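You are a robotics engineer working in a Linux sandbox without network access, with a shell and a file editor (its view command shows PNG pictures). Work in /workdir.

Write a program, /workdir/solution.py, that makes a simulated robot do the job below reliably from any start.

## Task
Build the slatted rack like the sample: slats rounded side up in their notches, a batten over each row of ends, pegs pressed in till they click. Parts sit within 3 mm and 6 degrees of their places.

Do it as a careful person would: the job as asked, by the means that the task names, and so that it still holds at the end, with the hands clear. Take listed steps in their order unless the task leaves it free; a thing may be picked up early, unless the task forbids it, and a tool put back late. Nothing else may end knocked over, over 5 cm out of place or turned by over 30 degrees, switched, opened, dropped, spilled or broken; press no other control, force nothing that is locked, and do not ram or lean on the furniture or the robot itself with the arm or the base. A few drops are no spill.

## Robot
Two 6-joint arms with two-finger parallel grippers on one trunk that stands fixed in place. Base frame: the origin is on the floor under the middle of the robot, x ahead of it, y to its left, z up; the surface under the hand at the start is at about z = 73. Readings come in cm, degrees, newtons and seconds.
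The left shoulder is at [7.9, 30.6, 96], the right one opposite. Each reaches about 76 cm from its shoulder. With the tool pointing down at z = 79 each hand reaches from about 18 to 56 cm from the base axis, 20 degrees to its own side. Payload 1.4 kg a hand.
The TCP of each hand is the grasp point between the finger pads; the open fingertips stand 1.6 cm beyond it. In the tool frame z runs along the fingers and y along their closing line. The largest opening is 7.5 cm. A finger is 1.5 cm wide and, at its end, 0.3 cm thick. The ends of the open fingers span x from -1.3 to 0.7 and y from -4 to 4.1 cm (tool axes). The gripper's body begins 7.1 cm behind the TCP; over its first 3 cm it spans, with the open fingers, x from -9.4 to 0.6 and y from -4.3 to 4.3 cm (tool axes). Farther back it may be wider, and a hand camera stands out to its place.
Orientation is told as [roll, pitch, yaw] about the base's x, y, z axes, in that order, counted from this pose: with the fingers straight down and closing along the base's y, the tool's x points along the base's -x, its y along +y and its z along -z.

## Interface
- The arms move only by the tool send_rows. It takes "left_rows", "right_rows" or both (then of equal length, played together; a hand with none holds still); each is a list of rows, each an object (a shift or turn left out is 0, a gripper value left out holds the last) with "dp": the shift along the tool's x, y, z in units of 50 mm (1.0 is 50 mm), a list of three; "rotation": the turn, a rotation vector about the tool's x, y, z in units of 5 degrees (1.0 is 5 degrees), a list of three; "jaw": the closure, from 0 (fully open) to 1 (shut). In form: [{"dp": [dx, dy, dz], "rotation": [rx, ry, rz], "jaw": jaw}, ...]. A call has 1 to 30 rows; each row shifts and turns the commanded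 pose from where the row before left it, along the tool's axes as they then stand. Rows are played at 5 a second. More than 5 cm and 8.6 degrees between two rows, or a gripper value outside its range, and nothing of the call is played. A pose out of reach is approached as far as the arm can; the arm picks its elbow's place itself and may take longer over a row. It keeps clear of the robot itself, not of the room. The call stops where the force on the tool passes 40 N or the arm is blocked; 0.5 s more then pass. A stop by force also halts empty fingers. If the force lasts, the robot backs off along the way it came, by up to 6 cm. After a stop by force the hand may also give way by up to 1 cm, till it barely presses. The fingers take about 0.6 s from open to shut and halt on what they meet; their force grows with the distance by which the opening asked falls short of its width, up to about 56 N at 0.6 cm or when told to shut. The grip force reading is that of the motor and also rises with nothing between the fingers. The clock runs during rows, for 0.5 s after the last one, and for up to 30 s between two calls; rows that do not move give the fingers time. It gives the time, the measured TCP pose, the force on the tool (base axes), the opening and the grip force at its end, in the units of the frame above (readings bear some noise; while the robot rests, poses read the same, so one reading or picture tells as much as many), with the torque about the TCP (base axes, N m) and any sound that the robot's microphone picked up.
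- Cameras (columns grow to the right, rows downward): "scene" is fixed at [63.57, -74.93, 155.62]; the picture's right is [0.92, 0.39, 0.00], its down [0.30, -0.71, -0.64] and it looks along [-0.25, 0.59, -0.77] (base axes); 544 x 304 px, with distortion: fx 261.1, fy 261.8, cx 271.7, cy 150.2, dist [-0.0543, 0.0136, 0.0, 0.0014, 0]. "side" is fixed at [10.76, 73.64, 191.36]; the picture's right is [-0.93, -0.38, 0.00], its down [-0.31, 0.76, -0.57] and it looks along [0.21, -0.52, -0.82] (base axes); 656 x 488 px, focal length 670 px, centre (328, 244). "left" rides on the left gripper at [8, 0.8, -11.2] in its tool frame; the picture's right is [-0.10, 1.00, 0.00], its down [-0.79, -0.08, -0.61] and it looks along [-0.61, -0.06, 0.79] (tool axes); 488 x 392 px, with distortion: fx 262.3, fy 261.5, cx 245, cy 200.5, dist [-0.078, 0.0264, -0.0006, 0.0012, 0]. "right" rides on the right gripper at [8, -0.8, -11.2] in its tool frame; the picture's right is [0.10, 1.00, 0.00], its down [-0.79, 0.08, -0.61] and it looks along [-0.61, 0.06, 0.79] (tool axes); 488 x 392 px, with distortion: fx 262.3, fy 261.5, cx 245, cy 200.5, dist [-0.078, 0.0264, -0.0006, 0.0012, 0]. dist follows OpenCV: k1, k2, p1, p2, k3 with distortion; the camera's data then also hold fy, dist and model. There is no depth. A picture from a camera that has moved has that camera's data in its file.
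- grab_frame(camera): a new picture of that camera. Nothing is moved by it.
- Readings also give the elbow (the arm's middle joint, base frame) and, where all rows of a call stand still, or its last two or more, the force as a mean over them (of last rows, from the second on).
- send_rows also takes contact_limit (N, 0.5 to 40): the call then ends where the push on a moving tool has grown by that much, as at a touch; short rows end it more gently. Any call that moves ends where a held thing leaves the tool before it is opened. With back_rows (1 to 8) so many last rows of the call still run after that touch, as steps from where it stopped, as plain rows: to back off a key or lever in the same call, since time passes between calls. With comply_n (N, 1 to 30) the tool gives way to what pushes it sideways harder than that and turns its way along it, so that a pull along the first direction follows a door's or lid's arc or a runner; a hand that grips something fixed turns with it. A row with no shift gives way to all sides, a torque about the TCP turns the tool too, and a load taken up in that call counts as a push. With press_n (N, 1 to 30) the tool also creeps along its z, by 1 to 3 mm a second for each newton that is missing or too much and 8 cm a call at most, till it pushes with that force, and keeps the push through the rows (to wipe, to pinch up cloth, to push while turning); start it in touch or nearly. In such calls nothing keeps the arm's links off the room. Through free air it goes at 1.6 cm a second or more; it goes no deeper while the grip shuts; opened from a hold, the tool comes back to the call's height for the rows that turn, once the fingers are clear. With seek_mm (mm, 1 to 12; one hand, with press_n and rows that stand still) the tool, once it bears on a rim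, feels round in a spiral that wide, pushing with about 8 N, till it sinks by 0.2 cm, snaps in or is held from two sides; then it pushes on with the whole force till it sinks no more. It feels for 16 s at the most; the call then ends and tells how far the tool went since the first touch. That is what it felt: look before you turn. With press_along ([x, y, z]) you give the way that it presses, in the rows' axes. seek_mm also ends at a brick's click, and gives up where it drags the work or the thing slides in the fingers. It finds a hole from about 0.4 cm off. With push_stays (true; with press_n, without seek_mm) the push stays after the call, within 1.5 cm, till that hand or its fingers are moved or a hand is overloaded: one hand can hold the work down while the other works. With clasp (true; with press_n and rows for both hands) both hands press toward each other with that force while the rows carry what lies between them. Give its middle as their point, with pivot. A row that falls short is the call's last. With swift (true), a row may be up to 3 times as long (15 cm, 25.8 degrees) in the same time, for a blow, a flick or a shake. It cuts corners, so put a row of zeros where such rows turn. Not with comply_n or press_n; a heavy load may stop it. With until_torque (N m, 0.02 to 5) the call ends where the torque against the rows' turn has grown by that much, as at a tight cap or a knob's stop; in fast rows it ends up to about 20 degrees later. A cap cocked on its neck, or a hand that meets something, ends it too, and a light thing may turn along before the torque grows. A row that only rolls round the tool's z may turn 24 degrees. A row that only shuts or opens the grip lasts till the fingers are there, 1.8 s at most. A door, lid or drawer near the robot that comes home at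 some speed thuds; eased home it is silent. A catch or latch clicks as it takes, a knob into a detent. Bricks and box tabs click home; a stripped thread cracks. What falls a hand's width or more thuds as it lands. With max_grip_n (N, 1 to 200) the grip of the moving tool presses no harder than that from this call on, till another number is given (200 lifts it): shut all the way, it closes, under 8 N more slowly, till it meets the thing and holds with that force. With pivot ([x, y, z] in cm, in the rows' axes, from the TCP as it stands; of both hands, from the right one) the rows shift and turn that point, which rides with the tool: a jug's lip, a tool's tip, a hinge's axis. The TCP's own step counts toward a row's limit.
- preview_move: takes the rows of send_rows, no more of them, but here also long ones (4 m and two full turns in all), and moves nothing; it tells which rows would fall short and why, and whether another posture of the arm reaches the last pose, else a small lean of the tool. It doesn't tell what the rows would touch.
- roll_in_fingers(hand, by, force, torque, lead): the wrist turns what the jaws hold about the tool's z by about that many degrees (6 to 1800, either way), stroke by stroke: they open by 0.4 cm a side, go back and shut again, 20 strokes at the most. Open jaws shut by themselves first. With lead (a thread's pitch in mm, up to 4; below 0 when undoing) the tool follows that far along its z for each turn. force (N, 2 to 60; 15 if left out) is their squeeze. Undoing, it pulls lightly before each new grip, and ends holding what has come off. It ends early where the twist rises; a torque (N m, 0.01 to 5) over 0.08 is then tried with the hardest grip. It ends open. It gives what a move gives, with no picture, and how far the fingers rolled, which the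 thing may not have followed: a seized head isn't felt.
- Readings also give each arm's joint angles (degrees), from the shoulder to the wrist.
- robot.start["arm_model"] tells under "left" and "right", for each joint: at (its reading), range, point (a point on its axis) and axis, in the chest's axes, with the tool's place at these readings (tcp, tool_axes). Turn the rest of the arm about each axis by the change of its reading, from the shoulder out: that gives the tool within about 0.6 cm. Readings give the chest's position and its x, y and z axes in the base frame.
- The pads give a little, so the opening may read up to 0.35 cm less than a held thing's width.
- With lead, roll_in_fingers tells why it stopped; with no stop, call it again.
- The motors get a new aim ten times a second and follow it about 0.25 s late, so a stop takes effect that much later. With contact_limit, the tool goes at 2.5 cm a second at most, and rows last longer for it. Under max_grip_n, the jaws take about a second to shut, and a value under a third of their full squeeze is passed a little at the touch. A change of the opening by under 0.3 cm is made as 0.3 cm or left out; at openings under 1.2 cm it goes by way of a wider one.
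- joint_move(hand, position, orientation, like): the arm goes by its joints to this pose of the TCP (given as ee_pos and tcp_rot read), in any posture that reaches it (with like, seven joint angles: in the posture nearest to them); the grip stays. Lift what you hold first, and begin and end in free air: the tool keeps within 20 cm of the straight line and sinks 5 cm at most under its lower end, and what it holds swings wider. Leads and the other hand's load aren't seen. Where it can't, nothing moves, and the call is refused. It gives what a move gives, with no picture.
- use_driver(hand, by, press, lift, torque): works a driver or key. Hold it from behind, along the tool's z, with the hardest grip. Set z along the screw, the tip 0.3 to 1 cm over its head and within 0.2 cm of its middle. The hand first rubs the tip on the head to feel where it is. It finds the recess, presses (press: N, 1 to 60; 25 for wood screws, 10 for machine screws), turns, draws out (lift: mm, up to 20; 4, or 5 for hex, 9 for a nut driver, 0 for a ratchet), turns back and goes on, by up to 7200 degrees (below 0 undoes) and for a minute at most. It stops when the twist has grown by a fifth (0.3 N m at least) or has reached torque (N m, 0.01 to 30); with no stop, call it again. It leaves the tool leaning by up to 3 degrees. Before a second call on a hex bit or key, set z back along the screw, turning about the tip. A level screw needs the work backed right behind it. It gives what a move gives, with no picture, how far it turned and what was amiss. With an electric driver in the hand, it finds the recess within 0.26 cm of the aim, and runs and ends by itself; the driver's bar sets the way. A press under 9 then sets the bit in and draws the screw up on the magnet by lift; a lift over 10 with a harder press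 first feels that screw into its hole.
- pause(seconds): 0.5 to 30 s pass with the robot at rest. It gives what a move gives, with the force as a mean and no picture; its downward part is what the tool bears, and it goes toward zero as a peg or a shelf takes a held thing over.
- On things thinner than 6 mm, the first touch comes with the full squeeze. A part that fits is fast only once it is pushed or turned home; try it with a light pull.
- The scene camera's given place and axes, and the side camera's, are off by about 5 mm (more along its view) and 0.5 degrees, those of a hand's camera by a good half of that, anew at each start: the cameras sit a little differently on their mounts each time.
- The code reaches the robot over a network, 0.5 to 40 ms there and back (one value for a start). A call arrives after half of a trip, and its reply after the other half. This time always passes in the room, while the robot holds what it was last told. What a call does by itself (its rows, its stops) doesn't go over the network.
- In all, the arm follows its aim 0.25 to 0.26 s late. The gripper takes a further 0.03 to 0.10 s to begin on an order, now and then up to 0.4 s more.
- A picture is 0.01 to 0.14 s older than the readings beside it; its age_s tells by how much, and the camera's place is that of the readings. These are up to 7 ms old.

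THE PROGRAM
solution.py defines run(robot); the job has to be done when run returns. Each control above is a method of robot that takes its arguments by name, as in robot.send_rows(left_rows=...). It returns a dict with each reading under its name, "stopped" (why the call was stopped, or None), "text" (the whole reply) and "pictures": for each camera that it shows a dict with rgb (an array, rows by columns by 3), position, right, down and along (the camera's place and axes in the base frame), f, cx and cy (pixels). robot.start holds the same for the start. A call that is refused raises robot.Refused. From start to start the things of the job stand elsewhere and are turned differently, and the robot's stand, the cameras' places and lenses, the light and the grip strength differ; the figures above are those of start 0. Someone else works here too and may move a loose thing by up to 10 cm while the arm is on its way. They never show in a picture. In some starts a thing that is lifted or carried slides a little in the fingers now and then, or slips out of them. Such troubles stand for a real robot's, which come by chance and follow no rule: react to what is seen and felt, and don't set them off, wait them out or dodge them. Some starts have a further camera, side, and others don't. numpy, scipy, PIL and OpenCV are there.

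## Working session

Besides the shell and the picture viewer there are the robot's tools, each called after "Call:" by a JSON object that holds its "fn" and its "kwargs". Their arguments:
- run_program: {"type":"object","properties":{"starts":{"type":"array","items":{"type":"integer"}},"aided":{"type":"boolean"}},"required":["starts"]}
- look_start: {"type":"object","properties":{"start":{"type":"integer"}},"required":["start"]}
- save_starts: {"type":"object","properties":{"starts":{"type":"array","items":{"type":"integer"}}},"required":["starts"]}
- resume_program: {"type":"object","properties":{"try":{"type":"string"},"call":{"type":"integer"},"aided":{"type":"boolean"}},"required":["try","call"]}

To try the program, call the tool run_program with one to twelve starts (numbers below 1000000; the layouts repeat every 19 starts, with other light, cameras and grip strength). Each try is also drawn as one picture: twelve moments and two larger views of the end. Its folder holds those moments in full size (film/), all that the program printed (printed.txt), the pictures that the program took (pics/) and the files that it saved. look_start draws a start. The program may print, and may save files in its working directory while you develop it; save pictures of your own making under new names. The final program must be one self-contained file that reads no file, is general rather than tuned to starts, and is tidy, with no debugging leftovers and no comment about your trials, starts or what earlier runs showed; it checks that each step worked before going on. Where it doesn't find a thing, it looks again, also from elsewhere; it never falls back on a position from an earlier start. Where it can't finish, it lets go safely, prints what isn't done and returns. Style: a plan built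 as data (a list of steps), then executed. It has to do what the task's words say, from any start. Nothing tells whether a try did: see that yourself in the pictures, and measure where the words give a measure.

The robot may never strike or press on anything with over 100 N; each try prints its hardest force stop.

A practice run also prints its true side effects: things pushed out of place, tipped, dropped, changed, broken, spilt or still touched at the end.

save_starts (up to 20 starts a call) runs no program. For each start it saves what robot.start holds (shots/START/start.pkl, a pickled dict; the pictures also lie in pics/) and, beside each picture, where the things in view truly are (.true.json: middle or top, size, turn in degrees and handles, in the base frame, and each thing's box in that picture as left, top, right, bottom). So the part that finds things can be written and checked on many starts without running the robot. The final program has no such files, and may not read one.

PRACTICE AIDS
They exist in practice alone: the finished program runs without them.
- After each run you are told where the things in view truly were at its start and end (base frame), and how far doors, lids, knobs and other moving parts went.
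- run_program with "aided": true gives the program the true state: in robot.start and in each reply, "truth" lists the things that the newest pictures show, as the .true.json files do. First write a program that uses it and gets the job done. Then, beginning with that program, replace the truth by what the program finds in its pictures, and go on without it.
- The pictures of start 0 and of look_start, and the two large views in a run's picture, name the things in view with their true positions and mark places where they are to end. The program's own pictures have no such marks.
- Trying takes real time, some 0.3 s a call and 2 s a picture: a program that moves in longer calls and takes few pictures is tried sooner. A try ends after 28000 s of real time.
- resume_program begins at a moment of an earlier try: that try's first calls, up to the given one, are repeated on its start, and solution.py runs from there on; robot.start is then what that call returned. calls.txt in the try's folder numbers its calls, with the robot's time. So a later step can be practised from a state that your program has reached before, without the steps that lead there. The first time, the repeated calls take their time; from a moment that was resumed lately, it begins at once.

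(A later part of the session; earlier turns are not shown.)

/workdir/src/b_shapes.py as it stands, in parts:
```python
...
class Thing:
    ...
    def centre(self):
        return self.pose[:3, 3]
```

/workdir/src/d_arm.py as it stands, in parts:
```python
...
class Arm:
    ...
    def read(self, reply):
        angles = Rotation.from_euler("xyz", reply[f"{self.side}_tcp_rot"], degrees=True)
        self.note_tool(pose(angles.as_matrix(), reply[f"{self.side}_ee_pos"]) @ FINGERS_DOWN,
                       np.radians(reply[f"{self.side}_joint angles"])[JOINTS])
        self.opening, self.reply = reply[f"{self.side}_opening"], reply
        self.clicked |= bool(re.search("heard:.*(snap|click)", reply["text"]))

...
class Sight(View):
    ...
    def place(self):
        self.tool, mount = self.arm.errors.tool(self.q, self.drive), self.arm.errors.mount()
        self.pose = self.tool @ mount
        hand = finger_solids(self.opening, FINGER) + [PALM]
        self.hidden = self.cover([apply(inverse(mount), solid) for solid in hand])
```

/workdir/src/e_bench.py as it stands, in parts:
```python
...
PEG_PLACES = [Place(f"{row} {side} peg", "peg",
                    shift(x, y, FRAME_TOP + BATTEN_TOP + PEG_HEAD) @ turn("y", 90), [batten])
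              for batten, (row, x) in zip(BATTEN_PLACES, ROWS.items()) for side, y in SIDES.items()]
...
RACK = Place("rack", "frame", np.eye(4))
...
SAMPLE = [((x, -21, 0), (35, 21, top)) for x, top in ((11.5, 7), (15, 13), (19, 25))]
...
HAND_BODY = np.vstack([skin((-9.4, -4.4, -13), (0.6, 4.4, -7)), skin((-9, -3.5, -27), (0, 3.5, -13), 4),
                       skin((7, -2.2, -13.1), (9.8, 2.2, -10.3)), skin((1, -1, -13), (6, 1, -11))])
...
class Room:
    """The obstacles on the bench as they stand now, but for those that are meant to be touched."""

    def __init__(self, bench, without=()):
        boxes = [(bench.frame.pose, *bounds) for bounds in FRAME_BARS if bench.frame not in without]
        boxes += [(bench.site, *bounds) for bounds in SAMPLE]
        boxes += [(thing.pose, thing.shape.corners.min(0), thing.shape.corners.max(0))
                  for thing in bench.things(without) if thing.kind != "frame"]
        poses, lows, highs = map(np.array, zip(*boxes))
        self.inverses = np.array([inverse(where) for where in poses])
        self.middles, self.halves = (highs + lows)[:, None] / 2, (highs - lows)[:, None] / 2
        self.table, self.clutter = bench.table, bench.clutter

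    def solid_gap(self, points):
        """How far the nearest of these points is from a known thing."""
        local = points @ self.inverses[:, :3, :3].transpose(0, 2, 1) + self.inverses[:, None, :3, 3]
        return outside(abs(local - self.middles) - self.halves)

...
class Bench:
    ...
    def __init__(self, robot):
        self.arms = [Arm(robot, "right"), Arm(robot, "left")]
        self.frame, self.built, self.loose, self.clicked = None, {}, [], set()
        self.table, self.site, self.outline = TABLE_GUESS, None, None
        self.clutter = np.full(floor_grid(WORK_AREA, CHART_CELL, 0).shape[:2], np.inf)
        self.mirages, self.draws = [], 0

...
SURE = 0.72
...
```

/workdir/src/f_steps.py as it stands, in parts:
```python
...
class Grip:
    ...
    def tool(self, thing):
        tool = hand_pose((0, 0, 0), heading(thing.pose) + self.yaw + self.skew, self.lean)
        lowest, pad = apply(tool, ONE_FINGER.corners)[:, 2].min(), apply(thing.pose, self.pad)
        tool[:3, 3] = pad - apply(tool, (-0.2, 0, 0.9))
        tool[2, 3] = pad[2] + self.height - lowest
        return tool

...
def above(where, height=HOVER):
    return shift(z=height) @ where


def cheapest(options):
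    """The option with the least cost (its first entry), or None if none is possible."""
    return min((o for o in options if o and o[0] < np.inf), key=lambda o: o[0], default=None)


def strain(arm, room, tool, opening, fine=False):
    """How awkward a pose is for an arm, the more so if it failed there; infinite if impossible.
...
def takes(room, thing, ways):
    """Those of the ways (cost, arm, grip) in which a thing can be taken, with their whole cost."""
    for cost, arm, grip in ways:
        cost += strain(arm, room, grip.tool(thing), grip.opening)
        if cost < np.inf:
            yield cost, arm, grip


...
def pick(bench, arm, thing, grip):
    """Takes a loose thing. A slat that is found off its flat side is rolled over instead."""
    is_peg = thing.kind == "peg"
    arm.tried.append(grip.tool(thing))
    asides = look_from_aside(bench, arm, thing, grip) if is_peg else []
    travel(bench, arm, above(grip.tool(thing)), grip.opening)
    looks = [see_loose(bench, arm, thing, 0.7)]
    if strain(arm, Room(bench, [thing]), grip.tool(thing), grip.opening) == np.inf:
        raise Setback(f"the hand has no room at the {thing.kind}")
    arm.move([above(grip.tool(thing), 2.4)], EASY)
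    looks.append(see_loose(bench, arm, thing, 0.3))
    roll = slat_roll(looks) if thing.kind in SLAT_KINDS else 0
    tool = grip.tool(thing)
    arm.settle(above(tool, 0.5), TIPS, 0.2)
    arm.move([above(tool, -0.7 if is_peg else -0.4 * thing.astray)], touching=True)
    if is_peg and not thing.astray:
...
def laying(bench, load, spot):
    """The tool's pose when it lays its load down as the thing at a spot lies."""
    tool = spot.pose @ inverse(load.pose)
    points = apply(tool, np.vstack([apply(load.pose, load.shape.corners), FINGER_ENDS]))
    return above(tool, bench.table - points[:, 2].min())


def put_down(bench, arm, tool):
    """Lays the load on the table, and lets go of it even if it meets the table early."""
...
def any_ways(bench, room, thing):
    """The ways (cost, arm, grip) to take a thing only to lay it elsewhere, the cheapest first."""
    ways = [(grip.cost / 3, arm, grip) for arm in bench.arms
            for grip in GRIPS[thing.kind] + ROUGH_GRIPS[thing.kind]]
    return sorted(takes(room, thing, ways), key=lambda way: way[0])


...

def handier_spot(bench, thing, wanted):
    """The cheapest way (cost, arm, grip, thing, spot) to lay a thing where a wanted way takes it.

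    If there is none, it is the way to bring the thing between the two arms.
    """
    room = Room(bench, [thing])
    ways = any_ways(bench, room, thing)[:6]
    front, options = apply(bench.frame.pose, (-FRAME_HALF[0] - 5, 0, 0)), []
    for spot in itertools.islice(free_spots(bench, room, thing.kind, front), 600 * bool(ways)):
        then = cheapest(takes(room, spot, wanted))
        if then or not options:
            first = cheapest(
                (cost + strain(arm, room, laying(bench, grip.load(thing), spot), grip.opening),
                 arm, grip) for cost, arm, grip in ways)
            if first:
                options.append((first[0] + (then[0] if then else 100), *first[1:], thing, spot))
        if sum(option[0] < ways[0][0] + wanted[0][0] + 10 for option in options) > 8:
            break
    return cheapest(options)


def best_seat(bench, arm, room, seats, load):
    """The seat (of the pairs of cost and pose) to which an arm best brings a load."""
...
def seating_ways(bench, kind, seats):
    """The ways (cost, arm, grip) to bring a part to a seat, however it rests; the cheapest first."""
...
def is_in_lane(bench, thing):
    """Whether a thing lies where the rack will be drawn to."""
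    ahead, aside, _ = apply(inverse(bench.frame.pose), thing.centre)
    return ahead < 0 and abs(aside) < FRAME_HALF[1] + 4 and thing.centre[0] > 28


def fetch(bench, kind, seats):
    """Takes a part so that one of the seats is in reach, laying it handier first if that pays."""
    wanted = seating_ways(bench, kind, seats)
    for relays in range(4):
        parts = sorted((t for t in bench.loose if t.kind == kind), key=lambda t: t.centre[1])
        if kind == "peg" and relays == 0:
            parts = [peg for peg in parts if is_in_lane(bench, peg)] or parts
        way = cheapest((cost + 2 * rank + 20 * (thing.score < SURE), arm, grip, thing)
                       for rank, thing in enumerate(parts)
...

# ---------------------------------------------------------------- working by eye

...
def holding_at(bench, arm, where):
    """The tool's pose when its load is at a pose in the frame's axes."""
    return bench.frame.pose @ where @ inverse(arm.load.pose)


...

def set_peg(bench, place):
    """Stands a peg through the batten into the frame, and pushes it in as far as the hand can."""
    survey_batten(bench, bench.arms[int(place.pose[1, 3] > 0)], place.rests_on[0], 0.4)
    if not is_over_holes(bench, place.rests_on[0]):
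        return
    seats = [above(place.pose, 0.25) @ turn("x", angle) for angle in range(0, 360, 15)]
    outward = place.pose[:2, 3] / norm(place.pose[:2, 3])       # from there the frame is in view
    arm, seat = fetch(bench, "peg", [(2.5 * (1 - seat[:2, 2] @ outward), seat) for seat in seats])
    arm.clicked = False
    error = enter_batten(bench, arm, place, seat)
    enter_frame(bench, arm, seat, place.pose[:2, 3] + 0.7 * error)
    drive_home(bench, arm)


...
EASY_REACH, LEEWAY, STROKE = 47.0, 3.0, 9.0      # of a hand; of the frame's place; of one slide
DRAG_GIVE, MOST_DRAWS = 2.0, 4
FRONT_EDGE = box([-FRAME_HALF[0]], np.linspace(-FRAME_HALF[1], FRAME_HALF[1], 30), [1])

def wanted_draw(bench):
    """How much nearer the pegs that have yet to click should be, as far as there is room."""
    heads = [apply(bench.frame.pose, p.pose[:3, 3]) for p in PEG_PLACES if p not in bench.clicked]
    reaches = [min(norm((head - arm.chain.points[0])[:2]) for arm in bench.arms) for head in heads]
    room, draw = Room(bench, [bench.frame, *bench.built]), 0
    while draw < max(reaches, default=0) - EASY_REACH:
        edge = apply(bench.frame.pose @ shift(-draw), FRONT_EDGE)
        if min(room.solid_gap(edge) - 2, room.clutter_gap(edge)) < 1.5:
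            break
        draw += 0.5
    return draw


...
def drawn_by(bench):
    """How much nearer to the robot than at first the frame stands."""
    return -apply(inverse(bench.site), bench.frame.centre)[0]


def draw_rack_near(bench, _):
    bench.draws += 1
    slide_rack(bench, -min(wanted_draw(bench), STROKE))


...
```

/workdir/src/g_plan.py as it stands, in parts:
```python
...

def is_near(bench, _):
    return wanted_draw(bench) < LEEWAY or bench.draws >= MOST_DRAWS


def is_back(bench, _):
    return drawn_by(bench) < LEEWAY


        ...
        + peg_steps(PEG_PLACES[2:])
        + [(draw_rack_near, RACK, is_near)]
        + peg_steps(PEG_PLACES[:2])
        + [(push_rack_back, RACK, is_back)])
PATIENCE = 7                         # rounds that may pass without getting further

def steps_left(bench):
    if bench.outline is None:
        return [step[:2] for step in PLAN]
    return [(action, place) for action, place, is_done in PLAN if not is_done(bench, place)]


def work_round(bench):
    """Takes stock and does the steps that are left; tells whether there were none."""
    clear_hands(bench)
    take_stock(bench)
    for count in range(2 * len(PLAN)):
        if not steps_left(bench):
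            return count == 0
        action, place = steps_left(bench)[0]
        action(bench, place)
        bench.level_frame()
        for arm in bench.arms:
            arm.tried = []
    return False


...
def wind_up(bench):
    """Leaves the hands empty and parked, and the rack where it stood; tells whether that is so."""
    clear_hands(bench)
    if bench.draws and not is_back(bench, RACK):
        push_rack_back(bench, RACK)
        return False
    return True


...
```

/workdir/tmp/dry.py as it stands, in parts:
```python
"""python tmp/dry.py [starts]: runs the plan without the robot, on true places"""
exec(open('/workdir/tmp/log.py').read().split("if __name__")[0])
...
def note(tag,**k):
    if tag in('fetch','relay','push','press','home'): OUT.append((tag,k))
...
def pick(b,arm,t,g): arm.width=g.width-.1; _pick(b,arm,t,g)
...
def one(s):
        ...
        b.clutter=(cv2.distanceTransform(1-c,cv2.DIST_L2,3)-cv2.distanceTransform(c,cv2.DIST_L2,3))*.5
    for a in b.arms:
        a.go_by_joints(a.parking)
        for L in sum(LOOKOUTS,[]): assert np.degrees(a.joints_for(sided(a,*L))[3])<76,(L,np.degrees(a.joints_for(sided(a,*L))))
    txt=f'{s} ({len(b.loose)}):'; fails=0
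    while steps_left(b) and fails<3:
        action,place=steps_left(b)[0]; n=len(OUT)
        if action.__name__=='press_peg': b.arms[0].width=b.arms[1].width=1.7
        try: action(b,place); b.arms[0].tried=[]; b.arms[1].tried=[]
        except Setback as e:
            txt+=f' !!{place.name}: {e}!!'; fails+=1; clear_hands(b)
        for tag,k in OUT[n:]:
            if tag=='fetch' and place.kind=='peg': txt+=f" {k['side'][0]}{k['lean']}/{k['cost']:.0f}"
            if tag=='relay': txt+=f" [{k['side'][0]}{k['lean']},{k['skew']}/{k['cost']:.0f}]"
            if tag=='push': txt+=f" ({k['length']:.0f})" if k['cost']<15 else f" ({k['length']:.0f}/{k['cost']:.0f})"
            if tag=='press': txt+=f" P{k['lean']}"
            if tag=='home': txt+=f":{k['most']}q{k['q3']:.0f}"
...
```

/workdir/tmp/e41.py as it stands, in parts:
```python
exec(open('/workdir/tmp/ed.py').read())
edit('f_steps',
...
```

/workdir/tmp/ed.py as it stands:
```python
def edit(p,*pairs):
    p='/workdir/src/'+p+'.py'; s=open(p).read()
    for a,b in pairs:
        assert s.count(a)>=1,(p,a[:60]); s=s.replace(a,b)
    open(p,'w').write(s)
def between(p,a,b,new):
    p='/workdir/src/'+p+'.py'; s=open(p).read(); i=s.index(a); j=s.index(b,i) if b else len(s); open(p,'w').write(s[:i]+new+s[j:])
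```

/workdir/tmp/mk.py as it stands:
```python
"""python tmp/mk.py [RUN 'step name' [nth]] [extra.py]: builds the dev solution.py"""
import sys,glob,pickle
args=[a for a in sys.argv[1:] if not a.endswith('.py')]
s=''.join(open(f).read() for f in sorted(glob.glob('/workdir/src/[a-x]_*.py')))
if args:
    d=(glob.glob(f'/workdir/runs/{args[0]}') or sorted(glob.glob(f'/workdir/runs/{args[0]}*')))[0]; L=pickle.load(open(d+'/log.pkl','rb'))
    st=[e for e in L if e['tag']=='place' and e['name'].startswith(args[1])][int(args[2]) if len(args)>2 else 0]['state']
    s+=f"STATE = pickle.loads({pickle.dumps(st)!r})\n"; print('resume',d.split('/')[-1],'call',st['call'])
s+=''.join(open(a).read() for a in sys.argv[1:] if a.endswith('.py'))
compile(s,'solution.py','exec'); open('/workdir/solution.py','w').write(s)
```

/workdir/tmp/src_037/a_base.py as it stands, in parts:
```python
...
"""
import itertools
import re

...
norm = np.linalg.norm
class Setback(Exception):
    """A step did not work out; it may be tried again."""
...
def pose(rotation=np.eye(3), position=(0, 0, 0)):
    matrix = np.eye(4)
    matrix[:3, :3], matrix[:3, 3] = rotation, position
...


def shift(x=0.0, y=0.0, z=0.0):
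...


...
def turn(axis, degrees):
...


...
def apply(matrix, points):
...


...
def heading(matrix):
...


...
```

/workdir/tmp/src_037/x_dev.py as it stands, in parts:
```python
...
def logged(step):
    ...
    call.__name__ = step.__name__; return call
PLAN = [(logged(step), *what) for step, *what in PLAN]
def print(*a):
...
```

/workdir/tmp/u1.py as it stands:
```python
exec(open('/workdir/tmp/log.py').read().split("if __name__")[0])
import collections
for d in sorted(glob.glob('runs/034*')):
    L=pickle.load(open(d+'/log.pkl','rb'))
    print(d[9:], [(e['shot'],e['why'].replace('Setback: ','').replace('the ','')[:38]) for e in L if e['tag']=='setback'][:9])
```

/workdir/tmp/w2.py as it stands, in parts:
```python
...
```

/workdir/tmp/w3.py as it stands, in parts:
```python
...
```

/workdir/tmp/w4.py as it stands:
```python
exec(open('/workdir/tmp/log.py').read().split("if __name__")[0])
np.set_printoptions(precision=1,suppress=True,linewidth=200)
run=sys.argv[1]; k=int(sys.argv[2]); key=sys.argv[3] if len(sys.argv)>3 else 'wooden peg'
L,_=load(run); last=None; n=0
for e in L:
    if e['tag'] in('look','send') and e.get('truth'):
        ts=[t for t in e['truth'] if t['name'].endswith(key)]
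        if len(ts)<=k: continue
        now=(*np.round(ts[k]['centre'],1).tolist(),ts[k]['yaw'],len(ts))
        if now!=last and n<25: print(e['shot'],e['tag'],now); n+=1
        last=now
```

Call:
{"fn": "resume_program", "kwargs": {"try": "037_start20", "call": 575, "aided": true}}

```text
start 20: the program ran to its end; ended at 2195 s after 631 calls; force stops 0; side effects: none; picture: runs/038_start20/film.png
truly, at the start (base frame, cm): notched rack frame middle [58.3, 1.2, 74.5], turned -96.0 degrees; wide green slat middle [61.5, 27.9, 73.6], turned -89.0 degrees; narrow pale slat middle [56.1, 41.3, 73.6], turned -95.0 degrees; narrow pale slat middle [57.0, 37.0, 73.6], turned -86.0 degrees; narrow pale slat middle [58.3, 32.3, 73.6], turned -90.0 degrees; wide green slat middle [57.4, -31.2, 73.6], turned -92.0 degrees; narrow pale slat middle [59.1, 22.6, 73.6], turned -92.0 degrees; narrow pale slat middle [55.8, -20.5, 73.6], turned -95.0 degrees; narrow pale slat middle [59.3, -44.2, 73.6], turned 89.0 degrees; wide green slat middle [56.7, -38.2, 73.6], turned -83.0 degrees; dark batten middle [35.0, 10.0, 73.5], turned -89.0 degrees; dark batten middle [42.0, 1.2, 73.5], turned -94.0 degrees; wooden peg middle [31.5, -30.7, 73.9], turned -76.0 degrees; wooden peg middle [43.6, -37.2, 73.9], turned 29.0 degrees; wooden peg middle [44.0, -43.4, 73.7], turned -90.0 degrees; wooden peg middle [62.7, -26.7, 73.7], turned -161.0 degrees
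truly, at the end (base frame, cm): notched rack frame middle [56.8, 0.7, 74.5], turned -95.0 degrees; wide green slat middle [57.9, 14.1, 75.4], turned -95.0 degrees; narrow pale slat middle [57.6, 10.8, 75.4], turned -95.0 degrees; narrow pale slat middle [57.4, 7.4, 75.4], turned -95.0 degrees; narrow pale slat middle [57.1, 4.1, 75.4], turned -95.0 degrees; wide green slat middle [56.8, 0.8, 75.4], turned -95.0 degrees; narrow pale slat middle [56.5, -2.6, 75.4], turned -95.0 degrees; narrow pale slat middle [56.2, -5.9, 75.4], turned -95.0 degrees; narrow pale slat middle [55.9, -9.3, 75.4], turned 85.0 degrees; wide green slat middle [55.6, -12.6, 75.4], turned -95.0 degrees; dark batten middle [48.3, 1.5, 76.6], turned -95.0 degrees; dark batten middle [65.3, -0.1, 76.6], turned -95.0 degrees; wooden peg middle [49.7, 17.7, 76.4], turned -154.0 degrees; wooden peg middle [66.8, 16.2, 76.3], turned -3.0 degrees; wooden peg middle [46.9, -14.8, 76.4], turned -96.0 degrees; wooden peg middle [64.0, -16.2, 76.3], turned -45.0 degrees
[stock 10: 2+13] | 31  hand has no room at peg| [stock 51: 1+14] | 52  no peg can be brought to its place| [stock 72: 1+14] | 75  hand has no room at peg| [stock 95: 1+14] | 98  hand has no room at peg| [stock 118: 1+14] | 122  peg is not where it was| [stock 142: 1+14] [stock 173: 0+15] | 173 The rack is built.|
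```

```bash
cd /workdir; python tmp/w3.py 038_start20 10 175 | cut -c1-200 | sed 's/np.float64//g' | grep -v "^[0-9]* \[" | head -50; python tmp/w2.py 038_start20; python tmp/w4.py 038_start20 1 | head -20
```

```text
10 stock
10 place name=draw_rack_near rack
12 place name=draw_rack_near rack
14 place name=set_peg far right peg
15 relay side=right cost=2.07 direct=19.95 yaw=180 lean=30 skew=0 at=[63.17, -27.07, 73.9] to=[44.0, -22.0, 74.03] heading=120.0
17 rest top=13.35 aside=[] at=[63.47, -27.01, 74.02]
18 fetch side=right cost=2.4 least=0.4 along=-0.45 yaw=180 lean=-39 at=[43.83, -22.02, 74.17]
21 rest top=7.9 aside=[((9.2), (0.61)), ((9.8), (0.55))] at=[43.3, -22.12, 73.78]
24 place name=set_peg far left peg
25 relay side=right cost=117.73 direct=None yaw=0 lean=30 skew=0 at=[41.74, -38.67, 73.85] to=[56.0, -2.0, 74.03] heading=0.0
28 rest top=-0.33 aside=[((1.2), (0.48)), ((1.3), (0.45))] at=[41.57, -38.53, 73.88]
29 relay side=right cost=116.18 direct=None yaw=90 lean=38 skew=0 at=[55.4, -2.4, 74.5] to=[56.0, -6.0, 74.03] heading=0.0
31 setback why=Setback: the hand has no room at the peg
51 stock
51 place name=set_peg far left peg
52 setback why=Setback: no peg can be brought to its place
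72 stock
72 place name=set_peg far left peg
73 relay side=right cost=129.53 direct=None yaw=90 lean=38 skew=0 at=[55.55, -2.85, 73.9] to=[56.0, -2.0, 74.03] heading=0.0
75 setback why=Setback: the hand has no room at the peg
95 stock
95 place name=set_peg far left peg
96 relay side=right cost=30.97 direct=None yaw=90 lean=38 skew=0 at=[55.65, -2.64, 73.86] to=[60.0, 6.0, 74.03] heading=-60.0
98 setback why=Setback: the hand has no room at the peg
118 stock
118 place name=set_peg far left peg
119 relay side=right cost=151.19 direct=None yaw=90 lean=38 skew=0 at=[55.83, -2.82, 73.85] to=[56.0, -2.0, 74.03] heading=0.0
122 setback why=Setback: the peg is not where it was
142 stock
142 place name=set_peg far left peg
143 relay side=right cost=42.53 direct=None yaw=90 lean=38 skew=0 at=[55.76, -2.6, 73.86] to=[60.0, 6.0, 74.03] heading=-60.0
146 rest top=10.78 aside=[((8.3), (0.6)), ((8.5), (0.64))] at=[55.47, -2.67, 73.95]
147 fetch side=left cost=5.67 least=1.19 along=-0.45 yaw=0 lean=30 at=[60.34, 6.23, 74.65]
149 rest top=10.39 aside=[] at=[59.87, 5.74, 74.17]
159 place name=push_rack_back rack
161 place name=push_rack_back rack
173 stock
173 setback why=The rack is built.
038_start20
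  10 left lean 20 yaw 0 len -11.0 F [6.3, -1.5, 0.0] lag [ 0.9  0.1  1.6  4.3 -2.1  0.1] [([58.3, 1.2], -96.0), ([51.4, 1.5], -94.0)] 
  12 right lean 8 yaw 0 len -11.0 F [4.3, 2.2, 0.9] lag [ 5.4 -6.7 13.2 -3.6 -1.8  5.2] [([51.4, 1.5], -94.0), ([43.7, 2.6], -95.0)] 
  159 right lean 8 yaw 0 len 11.0 F [-8.5, -2.0, 4.0] lag [ -5.    7.3 -13.1   1.9   2.9  -3.8] [([43.5, 2.3], -96.0), ([51.2, 1.3], -98.0)] 
  161 left lean 8 yaw 0 len 8.5 F [-7.5, 1.8, 2.2] lag [-1.2  1.5 -1.6 -3.8  1.9 -0.5] [([51.2, 1.3], -98.0), ([56.8, 0.7], -95.0), ([56.8, 0.7], -95.0), ([56.8, 0.7], -95.0), ([56.8, 0.7], -95.0), ([56.8, 0.7], -95.0), ([56.8, 0.7], -95.0), ([56.8, 0.7], -95.0), ([56.8, 0.7], -95.0), ([56.8, 0.7], -95.0), ([56.8, 0.7], -95.0), ([56.8, 0.7], -95.0)] The rack is built.
0 send (43.6, -37.2, 73.9, 29.0, 4)
28 send (43.9, -37.4, 73.7, -38.0, 4)
28 send (44.0, -37.4, 73.7, -50.0, 4)
28 send (42.5, -37.5, 77.9, -47.0, 4)
29 send (58.1, -5.1, 77.3, -69.0, 4)
29 send (57.6, -1.8, 77.2, -72.0, 4)
29 send (57.4, -1.8, 73.9, -72.0, 4)
29 send (57.4, -2.1, 73.7, -86.0, 4)
146 send (57.2, -2.1, 77.8, -85.0, 4)
147 send (61.5, 5.7, 77.8, -141.0, 4)
147 send (61.2, 5.4, 73.8, -142.0, 4)
147 send (61.8, 5.9, 74.1, -142.0, 4)
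147 send (61.3, 5.4, 73.7, -142.0, 4)
149 send (61.3, 5.3, 73.7, -138.0, 4)
149 send (61.5, 5.3, 78.3, -138.0, 4)
150 send (57.4, 10.4, 80.1, -88.0, 4)
150 send (53.9, 17.4, 81.3, -6.0, 4)
150 send (53.8, 17.7, 81.4, -5.0, 4)
151 send (53.5, 17.7, 79.6, -4.0, 4)
151 send (53.7, 17.7, 79.6, -4.0, 4)
```

```bash
cd /workdir && python - <<'EOF'
exec(open('tmp/ed.py').read())
edit('a_base',('import itertools\n','import collections\nimport itertools\n'))
edit('e_bench',('''    """The obstacles on the bench as they stand now, but for those that are meant to be touched."""

    def __init__(self, bench, without=()):
''','''    """The obstacles on the bench as they stand now, but for those that are meant to be touched.

    A lane of some length may be kept free for drawing the rack nearer.
    """

    def __init__(self, bench, without=(), lane=0):
'''),
('''        boxes += [(bench.site, *bounds) for bounds in SAMPLE]
''','''        boxes += [(bench.site, *bounds) for bounds in SAMPLE]
        boxes += [(bench.frame.pose, (-14 - lane, -20, 0), (0, 20, 4))] * (lane > 0)
'''),
('self.mirages, self.draws = [], 0','self.mirages, self.tries, self.laid_out = [], collections.Counter(), set()'))
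edit('f_steps',('''    if strain(arm, Room(bench, [thing]), grip.tool(thing), grip.opening) == np.inf:''','''    if Room(bench, [thing]).solid_gap(apply(grip.tool(thing), HAND_BODY)) < 0.1:'''),
('def handier_spot(bench, thing, wanted):','def handier_spot(bench, thing, wanted, lane):'),
('''    room = Room(bench, [thing])
    ways = any_ways(bench, room, thing)[:6]''','''    room, later = Room(bench, [thing]), Room(bench, [thing], lane)
    ways = any_ways(bench, room, thing)[:6]'''),
('then = cheapest(takes(room, spot, wanted))','then = cheapest(takes(later, spot, wanted))'))
between('f_steps','def fetch(','# ---------------------------------------------------------------- working by eye','''def make_handy(bench, parts, wanted, lane=0):
    """The best way (arm, grip, thing) to take one of these parts; it is laid anew if that pays."""
    for relays in range(4):
        way = cheapest((cost + 2 * rank + 20 * (thing.score < SURE), arm, grip, thing)
                       for rank, thing in enumerate(parts)
                       for cost, arm, grip in takes(Room(bench, [thing], lane), thing, wanted))
        relay = None
        if wanted and (not way or way[0] > wanted[0][0] + 10 + 10 * relays):
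            relay = cheapest(handier_spot(bench, thing, wanted[:5], lane) for thing in parts[-2:])
        if way and not (relay and relay[0] + 8 < way[0]):
            note("fetch", side=way[1].side, cost=way[0], least=wanted[0][0], along=way[2].pad[0], yaw=way[2].yaw, lean=way[2].lean, at=way[3].centre, lane=lane)
            return way[1:]
        if not relay:
            break
        _, arm, grip, thing, spot = relay
        note("relay", side=arm.side, cost=relay[0], direct=way and way[0], yaw=grip.yaw, lean=grip.lean, skew=grip.skew, at=thing.centre, to=spot.centre, heading=heading(spot.pose))
        pick(bench, arm, thing, grip)
        put_down(bench, arm, laying(bench, arm.load, spot))
        parts = [bench.loose[-1]]
    raise Setback("no part can be brought to its place")


def loose_parts(bench, kind):
    """The loose parts of a kind, from right to left."""
    return sorted((thing for thing in bench.loose if thing.kind == kind), key=lambda t: t.centre[1])


def fetch(bench, kind, seats):
    """Takes a part so that one of the seats is in reach; gives the arm and the seat."""
    parts = loose_parts(bench, kind)
    if kind == "peg" and drawn_by(bench) < LEEWAY:
        parts = [peg for peg in parts if is_in_lane(bench, peg)] or parts
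    arm, grip, thing = make_handy(bench, parts, seating_ways(bench, kind, seats))
    pick(bench, arm, thing, grip)
    seat = best_seat(bench, arm, Room(bench), seats, arm.load)
    if not seat:
        raise Setback(f"the {kind} lies badly in the fingers")
    arm.tried.append(holding_at(bench, arm, seat[1]))
    return arm, seat[1]


''')
edit('f_steps',('''def set_peg(bench, place):''','''def peg_seats(place):
    """The poses of a peg at its place, with costs that favour a view toward the frame's middle."""
    seats = [above(place.pose, 0.25) @ turn("x", angle) for angle in range(0, 360, 15)]
    outward = place.pose[:2, 3] / norm(place.pose[:2, 3])
    return [(2.5 * (1 - seat[:2, 2] @ outward), seat) for seat in seats]


def set_peg(bench, place):'''),
('''    seats = [above(place.pose, 0.25) @ turn("x", angle) for angle in range(0, 360, 15)]
    outward = place.pose[:2, 3] / norm(place.pose[:2, 3])       # from there the frame is in view
    arm, seat = fetch(bench, "peg", [(2.5 * (1 - seat[:2, 2] @ outward), seat) for seat in seats])
''','''    arm, seat = fetch(bench, "peg", peg_seats(place))
'''),
('DRAG_GIVE, MOST_DRAWS = 2.0, 4','DRAG_GIVE = 2.0'),
('''def wanted_draw(bench):''','''def wanted_draw(bench, without=()):'''),
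('Room(bench, [bench.frame, *bench.built]), 0','Room(bench, [bench.frame, *bench.built, *without]), 0'),
('''def draw_rack_near(bench, _):
    bench.draws += 1
''','''def lay_out_peg(bench, place):
    """Sees to it that a peg for a far place will lie handy once the rack has been drawn near."""
    pegs, draw = loose_parts(bench, "peg"), wanted_draw(bench, bench.loose)
    seats = [(cost, shift(-draw) @ seat) for cost, seat in peg_seats(place)]
    outermost = pegs[-1:] if place.pose[1, 3] > 0 else pegs[:1]
    make_handy(bench, outermost, seating_ways(bench, "peg", seats), draw)
    bench.laid_out.add(place)


def draw_rack_near(bench, _):
'''))
edit('g_plan',('''def is_near(bench, _):
    return wanted_draw(bench) < LEEWAY or bench.draws >= MOST_DRAWS
''','''def is_laid_out(bench, place):
    return place in bench.laid_out or place in bench.built or drawn_by(bench) > LEEWAY


def is_near(bench, _):
    return wanted_draw(bench) < LEEWAY
'''),
('''        + [(draw_rack_near, RACK, is_near)]''','''        + [(lay_out_peg, place, is_laid_out) for place in PEG_PLACES[:2]]
        + [(draw_rack_near, RACK, is_near)]'''),
('''PATIENCE = 7 ''','''MOST_TRIES = {"lay_out_peg": 3, "draw_rack_near": 4}         # of steps that only ease the work
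PATIENCE = 7 '''),
('''    return [(action, place) for action, place, is_done in PLAN if not is_done(bench, place)]''',
'''    return [(action, place) for action, place, is_done in PLAN if not is_done(bench, place)
            and bench.tries[action, place] < MOST_TRIES.get(action.__name__, np.inf)]'''),
('''        action(bench, place)
''','''        bench.tries[action, place] += 1
        action(bench, place)
'''),
('''    if bench.draws and not is_back(bench, RACK):''','''    if bench.tries[draw_rack_near, RACK] and not is_back(bench, RACK):'''))
edit('x_dev',('''PLAN = [(logged(step), *what) for step, *what in PLAN]''','''for _name in {step[0].__name__ for step in PLAN}: globals()[_name] = logged(globals()[_name])
PLAN = [(globals()[step.__name__], *what) for step, *what in PLAN]'''))
s=open('tmp/dry.py').read()
s=s.replace("try: action(b,place);","b.tries[action,place]+=1\n        try: action(b,place);").replace("""if tag=='fetch' and place.kind=='peg': txt+=f" {k['side'][0]}{k['lean']}/{k['cost']:.0f}\"""","""if tag=='fetch' and place.kind=='peg': txt+=f" {'~'*(k['lane']>0)}{k['side'][0]}{k['lean']}/{k['cost']:.0f}\"""")
open('tmp/dry.py','w').write(s)
EOF
python tmp/mk.py; OMP_NUM_THREADS=1 timeout 570 python tmp/dry.py 2>&1 | sed 's/ ([0-9])//g' | cut -c1-260
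```

```text
0 (15): r-30/2:32q132 r-30/6:27q76 ~r30/6 [r-10,0/5] ~r-39/4 r-39/4:26q72 (11) [r10,0/5] r-39/4:26q69 (11) 32s
1 (15): r30/5:32q101 [r30,0/2] l-39/0:32q101 !!far right peg: no part can be brought to its place!! !!far right peg: no part can be brought to its place!! !!far right peg: no part can be brought to its place!! 18s
2 (15): r-39/0:32q129 r-30/4:25q62 [r38,0/7] ~r-39/0 ~r-30/6 r-39/3:27q62 [r-10,0/6] l-39/5:31q73 (11) 32s
3 (15): r30/7:32q118 [r-10,0/4] r-39/2:26q67 [r25,0/6] ~r-39/0 ~r-39/5 r-39/4:26q68 (11) [r10,0/19] r-39/6:23q61 P10:28q65 (11) 35s
4 (15): r30/5:32q102 [r10,0/1] l-39/0:28q108 !!far right peg: no part can be brought to its place!! !!far right peg: no part can be brought to its place!! !!far right peg: no part can be brought to its place!! 23s
5 (15): r30/5:32q88 [r-10,0/4] r-39/3:25q66 ~r30/5 [r-39,0/16] ~r-30/6 r-39/5:25q65 (11) [r30,0/11] l30/5:29q79 (11) 41s
6 (15): [r-10,0/1] r-39/0:32q115 [r-10,0/3] r-39/2:24q72 P10:29q74 [r10,0/7] ~r-39/5 ~r-39/10 (11) r-39/3:32q93 [r30,0/2] l-39/1:30q79 (11) 38s
7 (15): [l42,25/8] r30/5:32q104 r-30/8:17q71 P10:32q102 ~r30/6 [r10,0/12] ~l30/10 r30/5:29q74 l30/10:31q80 (10) 38s
8 (15): r30/5:32q113 [r-10,0/2] r-39/1:28q72 [r10,0/2] ~r-39/1 ~r-39/3 r-39/4:27q78 (11) [r-10,0/7] l-39/1:29q66 (11) 35s
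9 (15): r30/5:32q106 [r-10,0/1] l-39/0:32q120 [r-10,0/2] ~r-39/0 ~r-30/6 r-39/2:26q72 (11) [r25,0/19] l30/6:30q70 (11) 45s
10 (15): [l22,0/1] r30/5:32q121 [r-10,0/5] l-39/0:32q142 [r-10,0/1] ~r-39/0 [r-10,0/6] ~l30/5 [r-10,0/2] r-39/1:30q78 [r-10,0/15] l30/5:30q64 (10) 50s
11 (15): [l25,0/6] r-39/0:31q118 [r10,0/1] l-39/0:32q114 [r-10,0/1] ~r-39/0 [r-39,0/6] ~l30/6 (11) [r-10,0/2] r-39/1:30q80 [r-10,0/6] l30/5:31q78 (11) 64s
12 (15): [l42,25/22] r30/5:32q90 [r10,0/1] l-39/0:32q115 [r-10,0/2] ~r-39/1 ~r-30/7 (11) r-39/3:31q73 [r30,0/7] l30/5:32q87 (11) 45s
13 (15): r-39/2:32q115 r-39/2:24q72 P10:29q74 [r-10,0/6] ~r-39/5 ~r-39/10 (11) r-39/3:32q93 [r10,0/6] r-39/5:25q62 (11) 36s
14 (15): r-39/0:31q128 l30/5:32q119 ~r30/5 [l10,0/3] ~l-39/0 r-39/1:27q68 l-39/1:28q80 32s
15 (15): r-39/3:32q119 [r-10,0/1] l-39/0:32q109 !!far right peg: no part can be brought to its place!! !!far right peg: no part can be brought to its place!! !!far right peg: no part can be brought to its place!! 23s
16 (15): r-39/0:32q138 r-39/2:27q74 ~r-39/1 [l-30,0/1] ~l-39/0 r-39/2:27q73 l-39/2:26q64 25s
17 (15): r-39/6:22q138 P10:32q102 [r-10,0/1] l-39/0:32q138 [r-10,0/1] ~r-39/0 [r-39,0/6] ~l30/6 r-30/2:30q84 l30/5:31q77 41s
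18 (15): r-39/1:30q132 r-30/4:20q62 P10:32q93 ~r-39/0 [l-10,0/1] ~l-39/0 r-39/1:29q72 l-39/1:28q64 (10) 28s
```

```bash
cd /workdir && wc -l src/*.py && cat src/g_plan.py
```

```text
    75 src/a_base.py
   145 src/b_shapes.py
   323 src/c_vision.py
   290 src/d_arm.py
   459 src/e_bench.py
   884 src/f_steps.py
   126 src/g_plan.py
    62 src/x_dev.py
  2364 total

# ---------------------------------------------------------------- the plan

def is_stuck(bench, arm):
    """Whether a held peg is in one of the frame's holes."""
    tip = abs(tip_of(bench, arm))
    return norm(tip[:2] - (HOLE_X, HOLE_Y)) < 1.5 and tip[2] < FRAME_TOP - 0.45


def clear_hands(bench):
    """Lays down whatever is held and parks both arms."""
    for arm in bench.arms:
        if arm.load and arm.opening < 0.5:
            open_up(arm)
        if arm.load and arm.load.kind == "peg" and is_stuck(bench, arm):
            leave_peg(bench, arm)
        if arm.aim is None or arm.tool[2, 3] < bench.table + 9:
            arm.back_off(bench.table + 12)
        if arm.load:
            lay_aside(bench, arm)
    for arm in bench.arms:
        if bench.site is None:
            arm.go_by_joints(arm.parking)
        else:
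            travel(bench, arm, arm.parking)


def is_tidy(bench, _):
    return not any(thing.astray for thing in bench.loose)


def is_in(bench, place):
    return place in bench.built


def is_laid(bench, place):
    """Whether a batten is over its holes, or pinned by a peg at each of them."""
    pegs = [peg for peg in PEG_PLACES if place in peg.rests_on]
    return is_over_holes(bench, place) or all(peg in bench.built for peg in pegs)


def has_clicked(bench, place):
    return place in bench.clicked


def is_laid_out(bench, place):
    return place in bench.laid_out or place in bench.built or drawn_by(bench) > LEEWAY


def is_near(bench, _):
    return wanted_draw(bench) < LEEWAY


def is_back(bench, _):
    return drawn_by(bench) < LEEWAY


def peg_steps(places):
    return [step for place in places
            for step in ((set_peg, place, is_in), (press_peg, place, has_clicked))]


# Each step is an action, the place that it works on, and the test of whether it is done.
PLAN = ([(put_right, RACK, is_tidy)]
        + [(seat_slat, place, is_in) for place in SLAT_PLACES]
        + [(lay_batten, place, is_laid) for place in BATTEN_PLACES]
        + peg_steps(PEG_PLACES[2:])
        + [(lay_out_peg, place, is_laid_out) for place in PEG_PLACES[:2]]
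        + [(draw_rack_near, RACK, is_near)]
        + peg_steps(PEG_PLACES[:2])
        + [(push_rack_back, RACK, is_back)])
MOST_TRIES = {"lay_out_peg": 3, "draw_rack_near": 4}         # of steps that only ease the work
PATIENCE = 7                         # rounds that may pass without getting further


def steps_left(bench):
    if bench.outline is None:
        return [step[:2] for step in PLAN]
    return [(action, place) for action, place, is_done in PLAN if not is_done(bench, place)
            and bench.tries[action, place] < MOST_TRIES.get(action.__name__, np.inf)]


def work_round(bench):
    """Takes stock and does the steps that are left; tells whether there were none."""
    clear_hands(bench)
    take_stock(bench)
    for count in range(2 * len(PLAN)):
        if not steps_left(bench):
            return count == 0
        action, place = steps_left(bench)[0]
        bench.tries[action, place] += 1
        action(bench, place)
        bench.level_frame()
        for arm in bench.arms:
            arm.tried = []
    return False


def attempt(action, bench):
    """What an action gives, or None after a setback."""
    try:
        return action(bench)
    except (Setback, bench.arms[0].robot.Refused) as setback:
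        print("Setback:", setback)
        return None


def wind_up(bench):
    """Leaves the hands empty and parked, and the rack where it stood; tells whether that is so."""
    clear_hands(bench)
    if bench.tries[draw_rack_near, RACK] and not is_back(bench, RACK):
        push_rack_back(bench, RACK)
        return False
    return True


def run(robot):
    """Works through the plan till a fresh look finds every step done."""
    bench, most, idle_rounds = Bench(robot), 0, 0
    while idle_rounds < PATIENCE and not attempt(work_round, bench):
        done = len(bench.built) + len(bench.clicked)
        most, idle_rounds = max(most, done), 0 if done > most else idle_rounds + 1
    if not any(attempt(wind_up, bench) for _ in range(4)):
        attempt(clear_hands, bench)
    undone = [f"{action.__name__} ({place.name})" for action, place in steps_left(bench)]
    print("Not done: " + ", ".join(undone) if undone else "The rack is built.")
```

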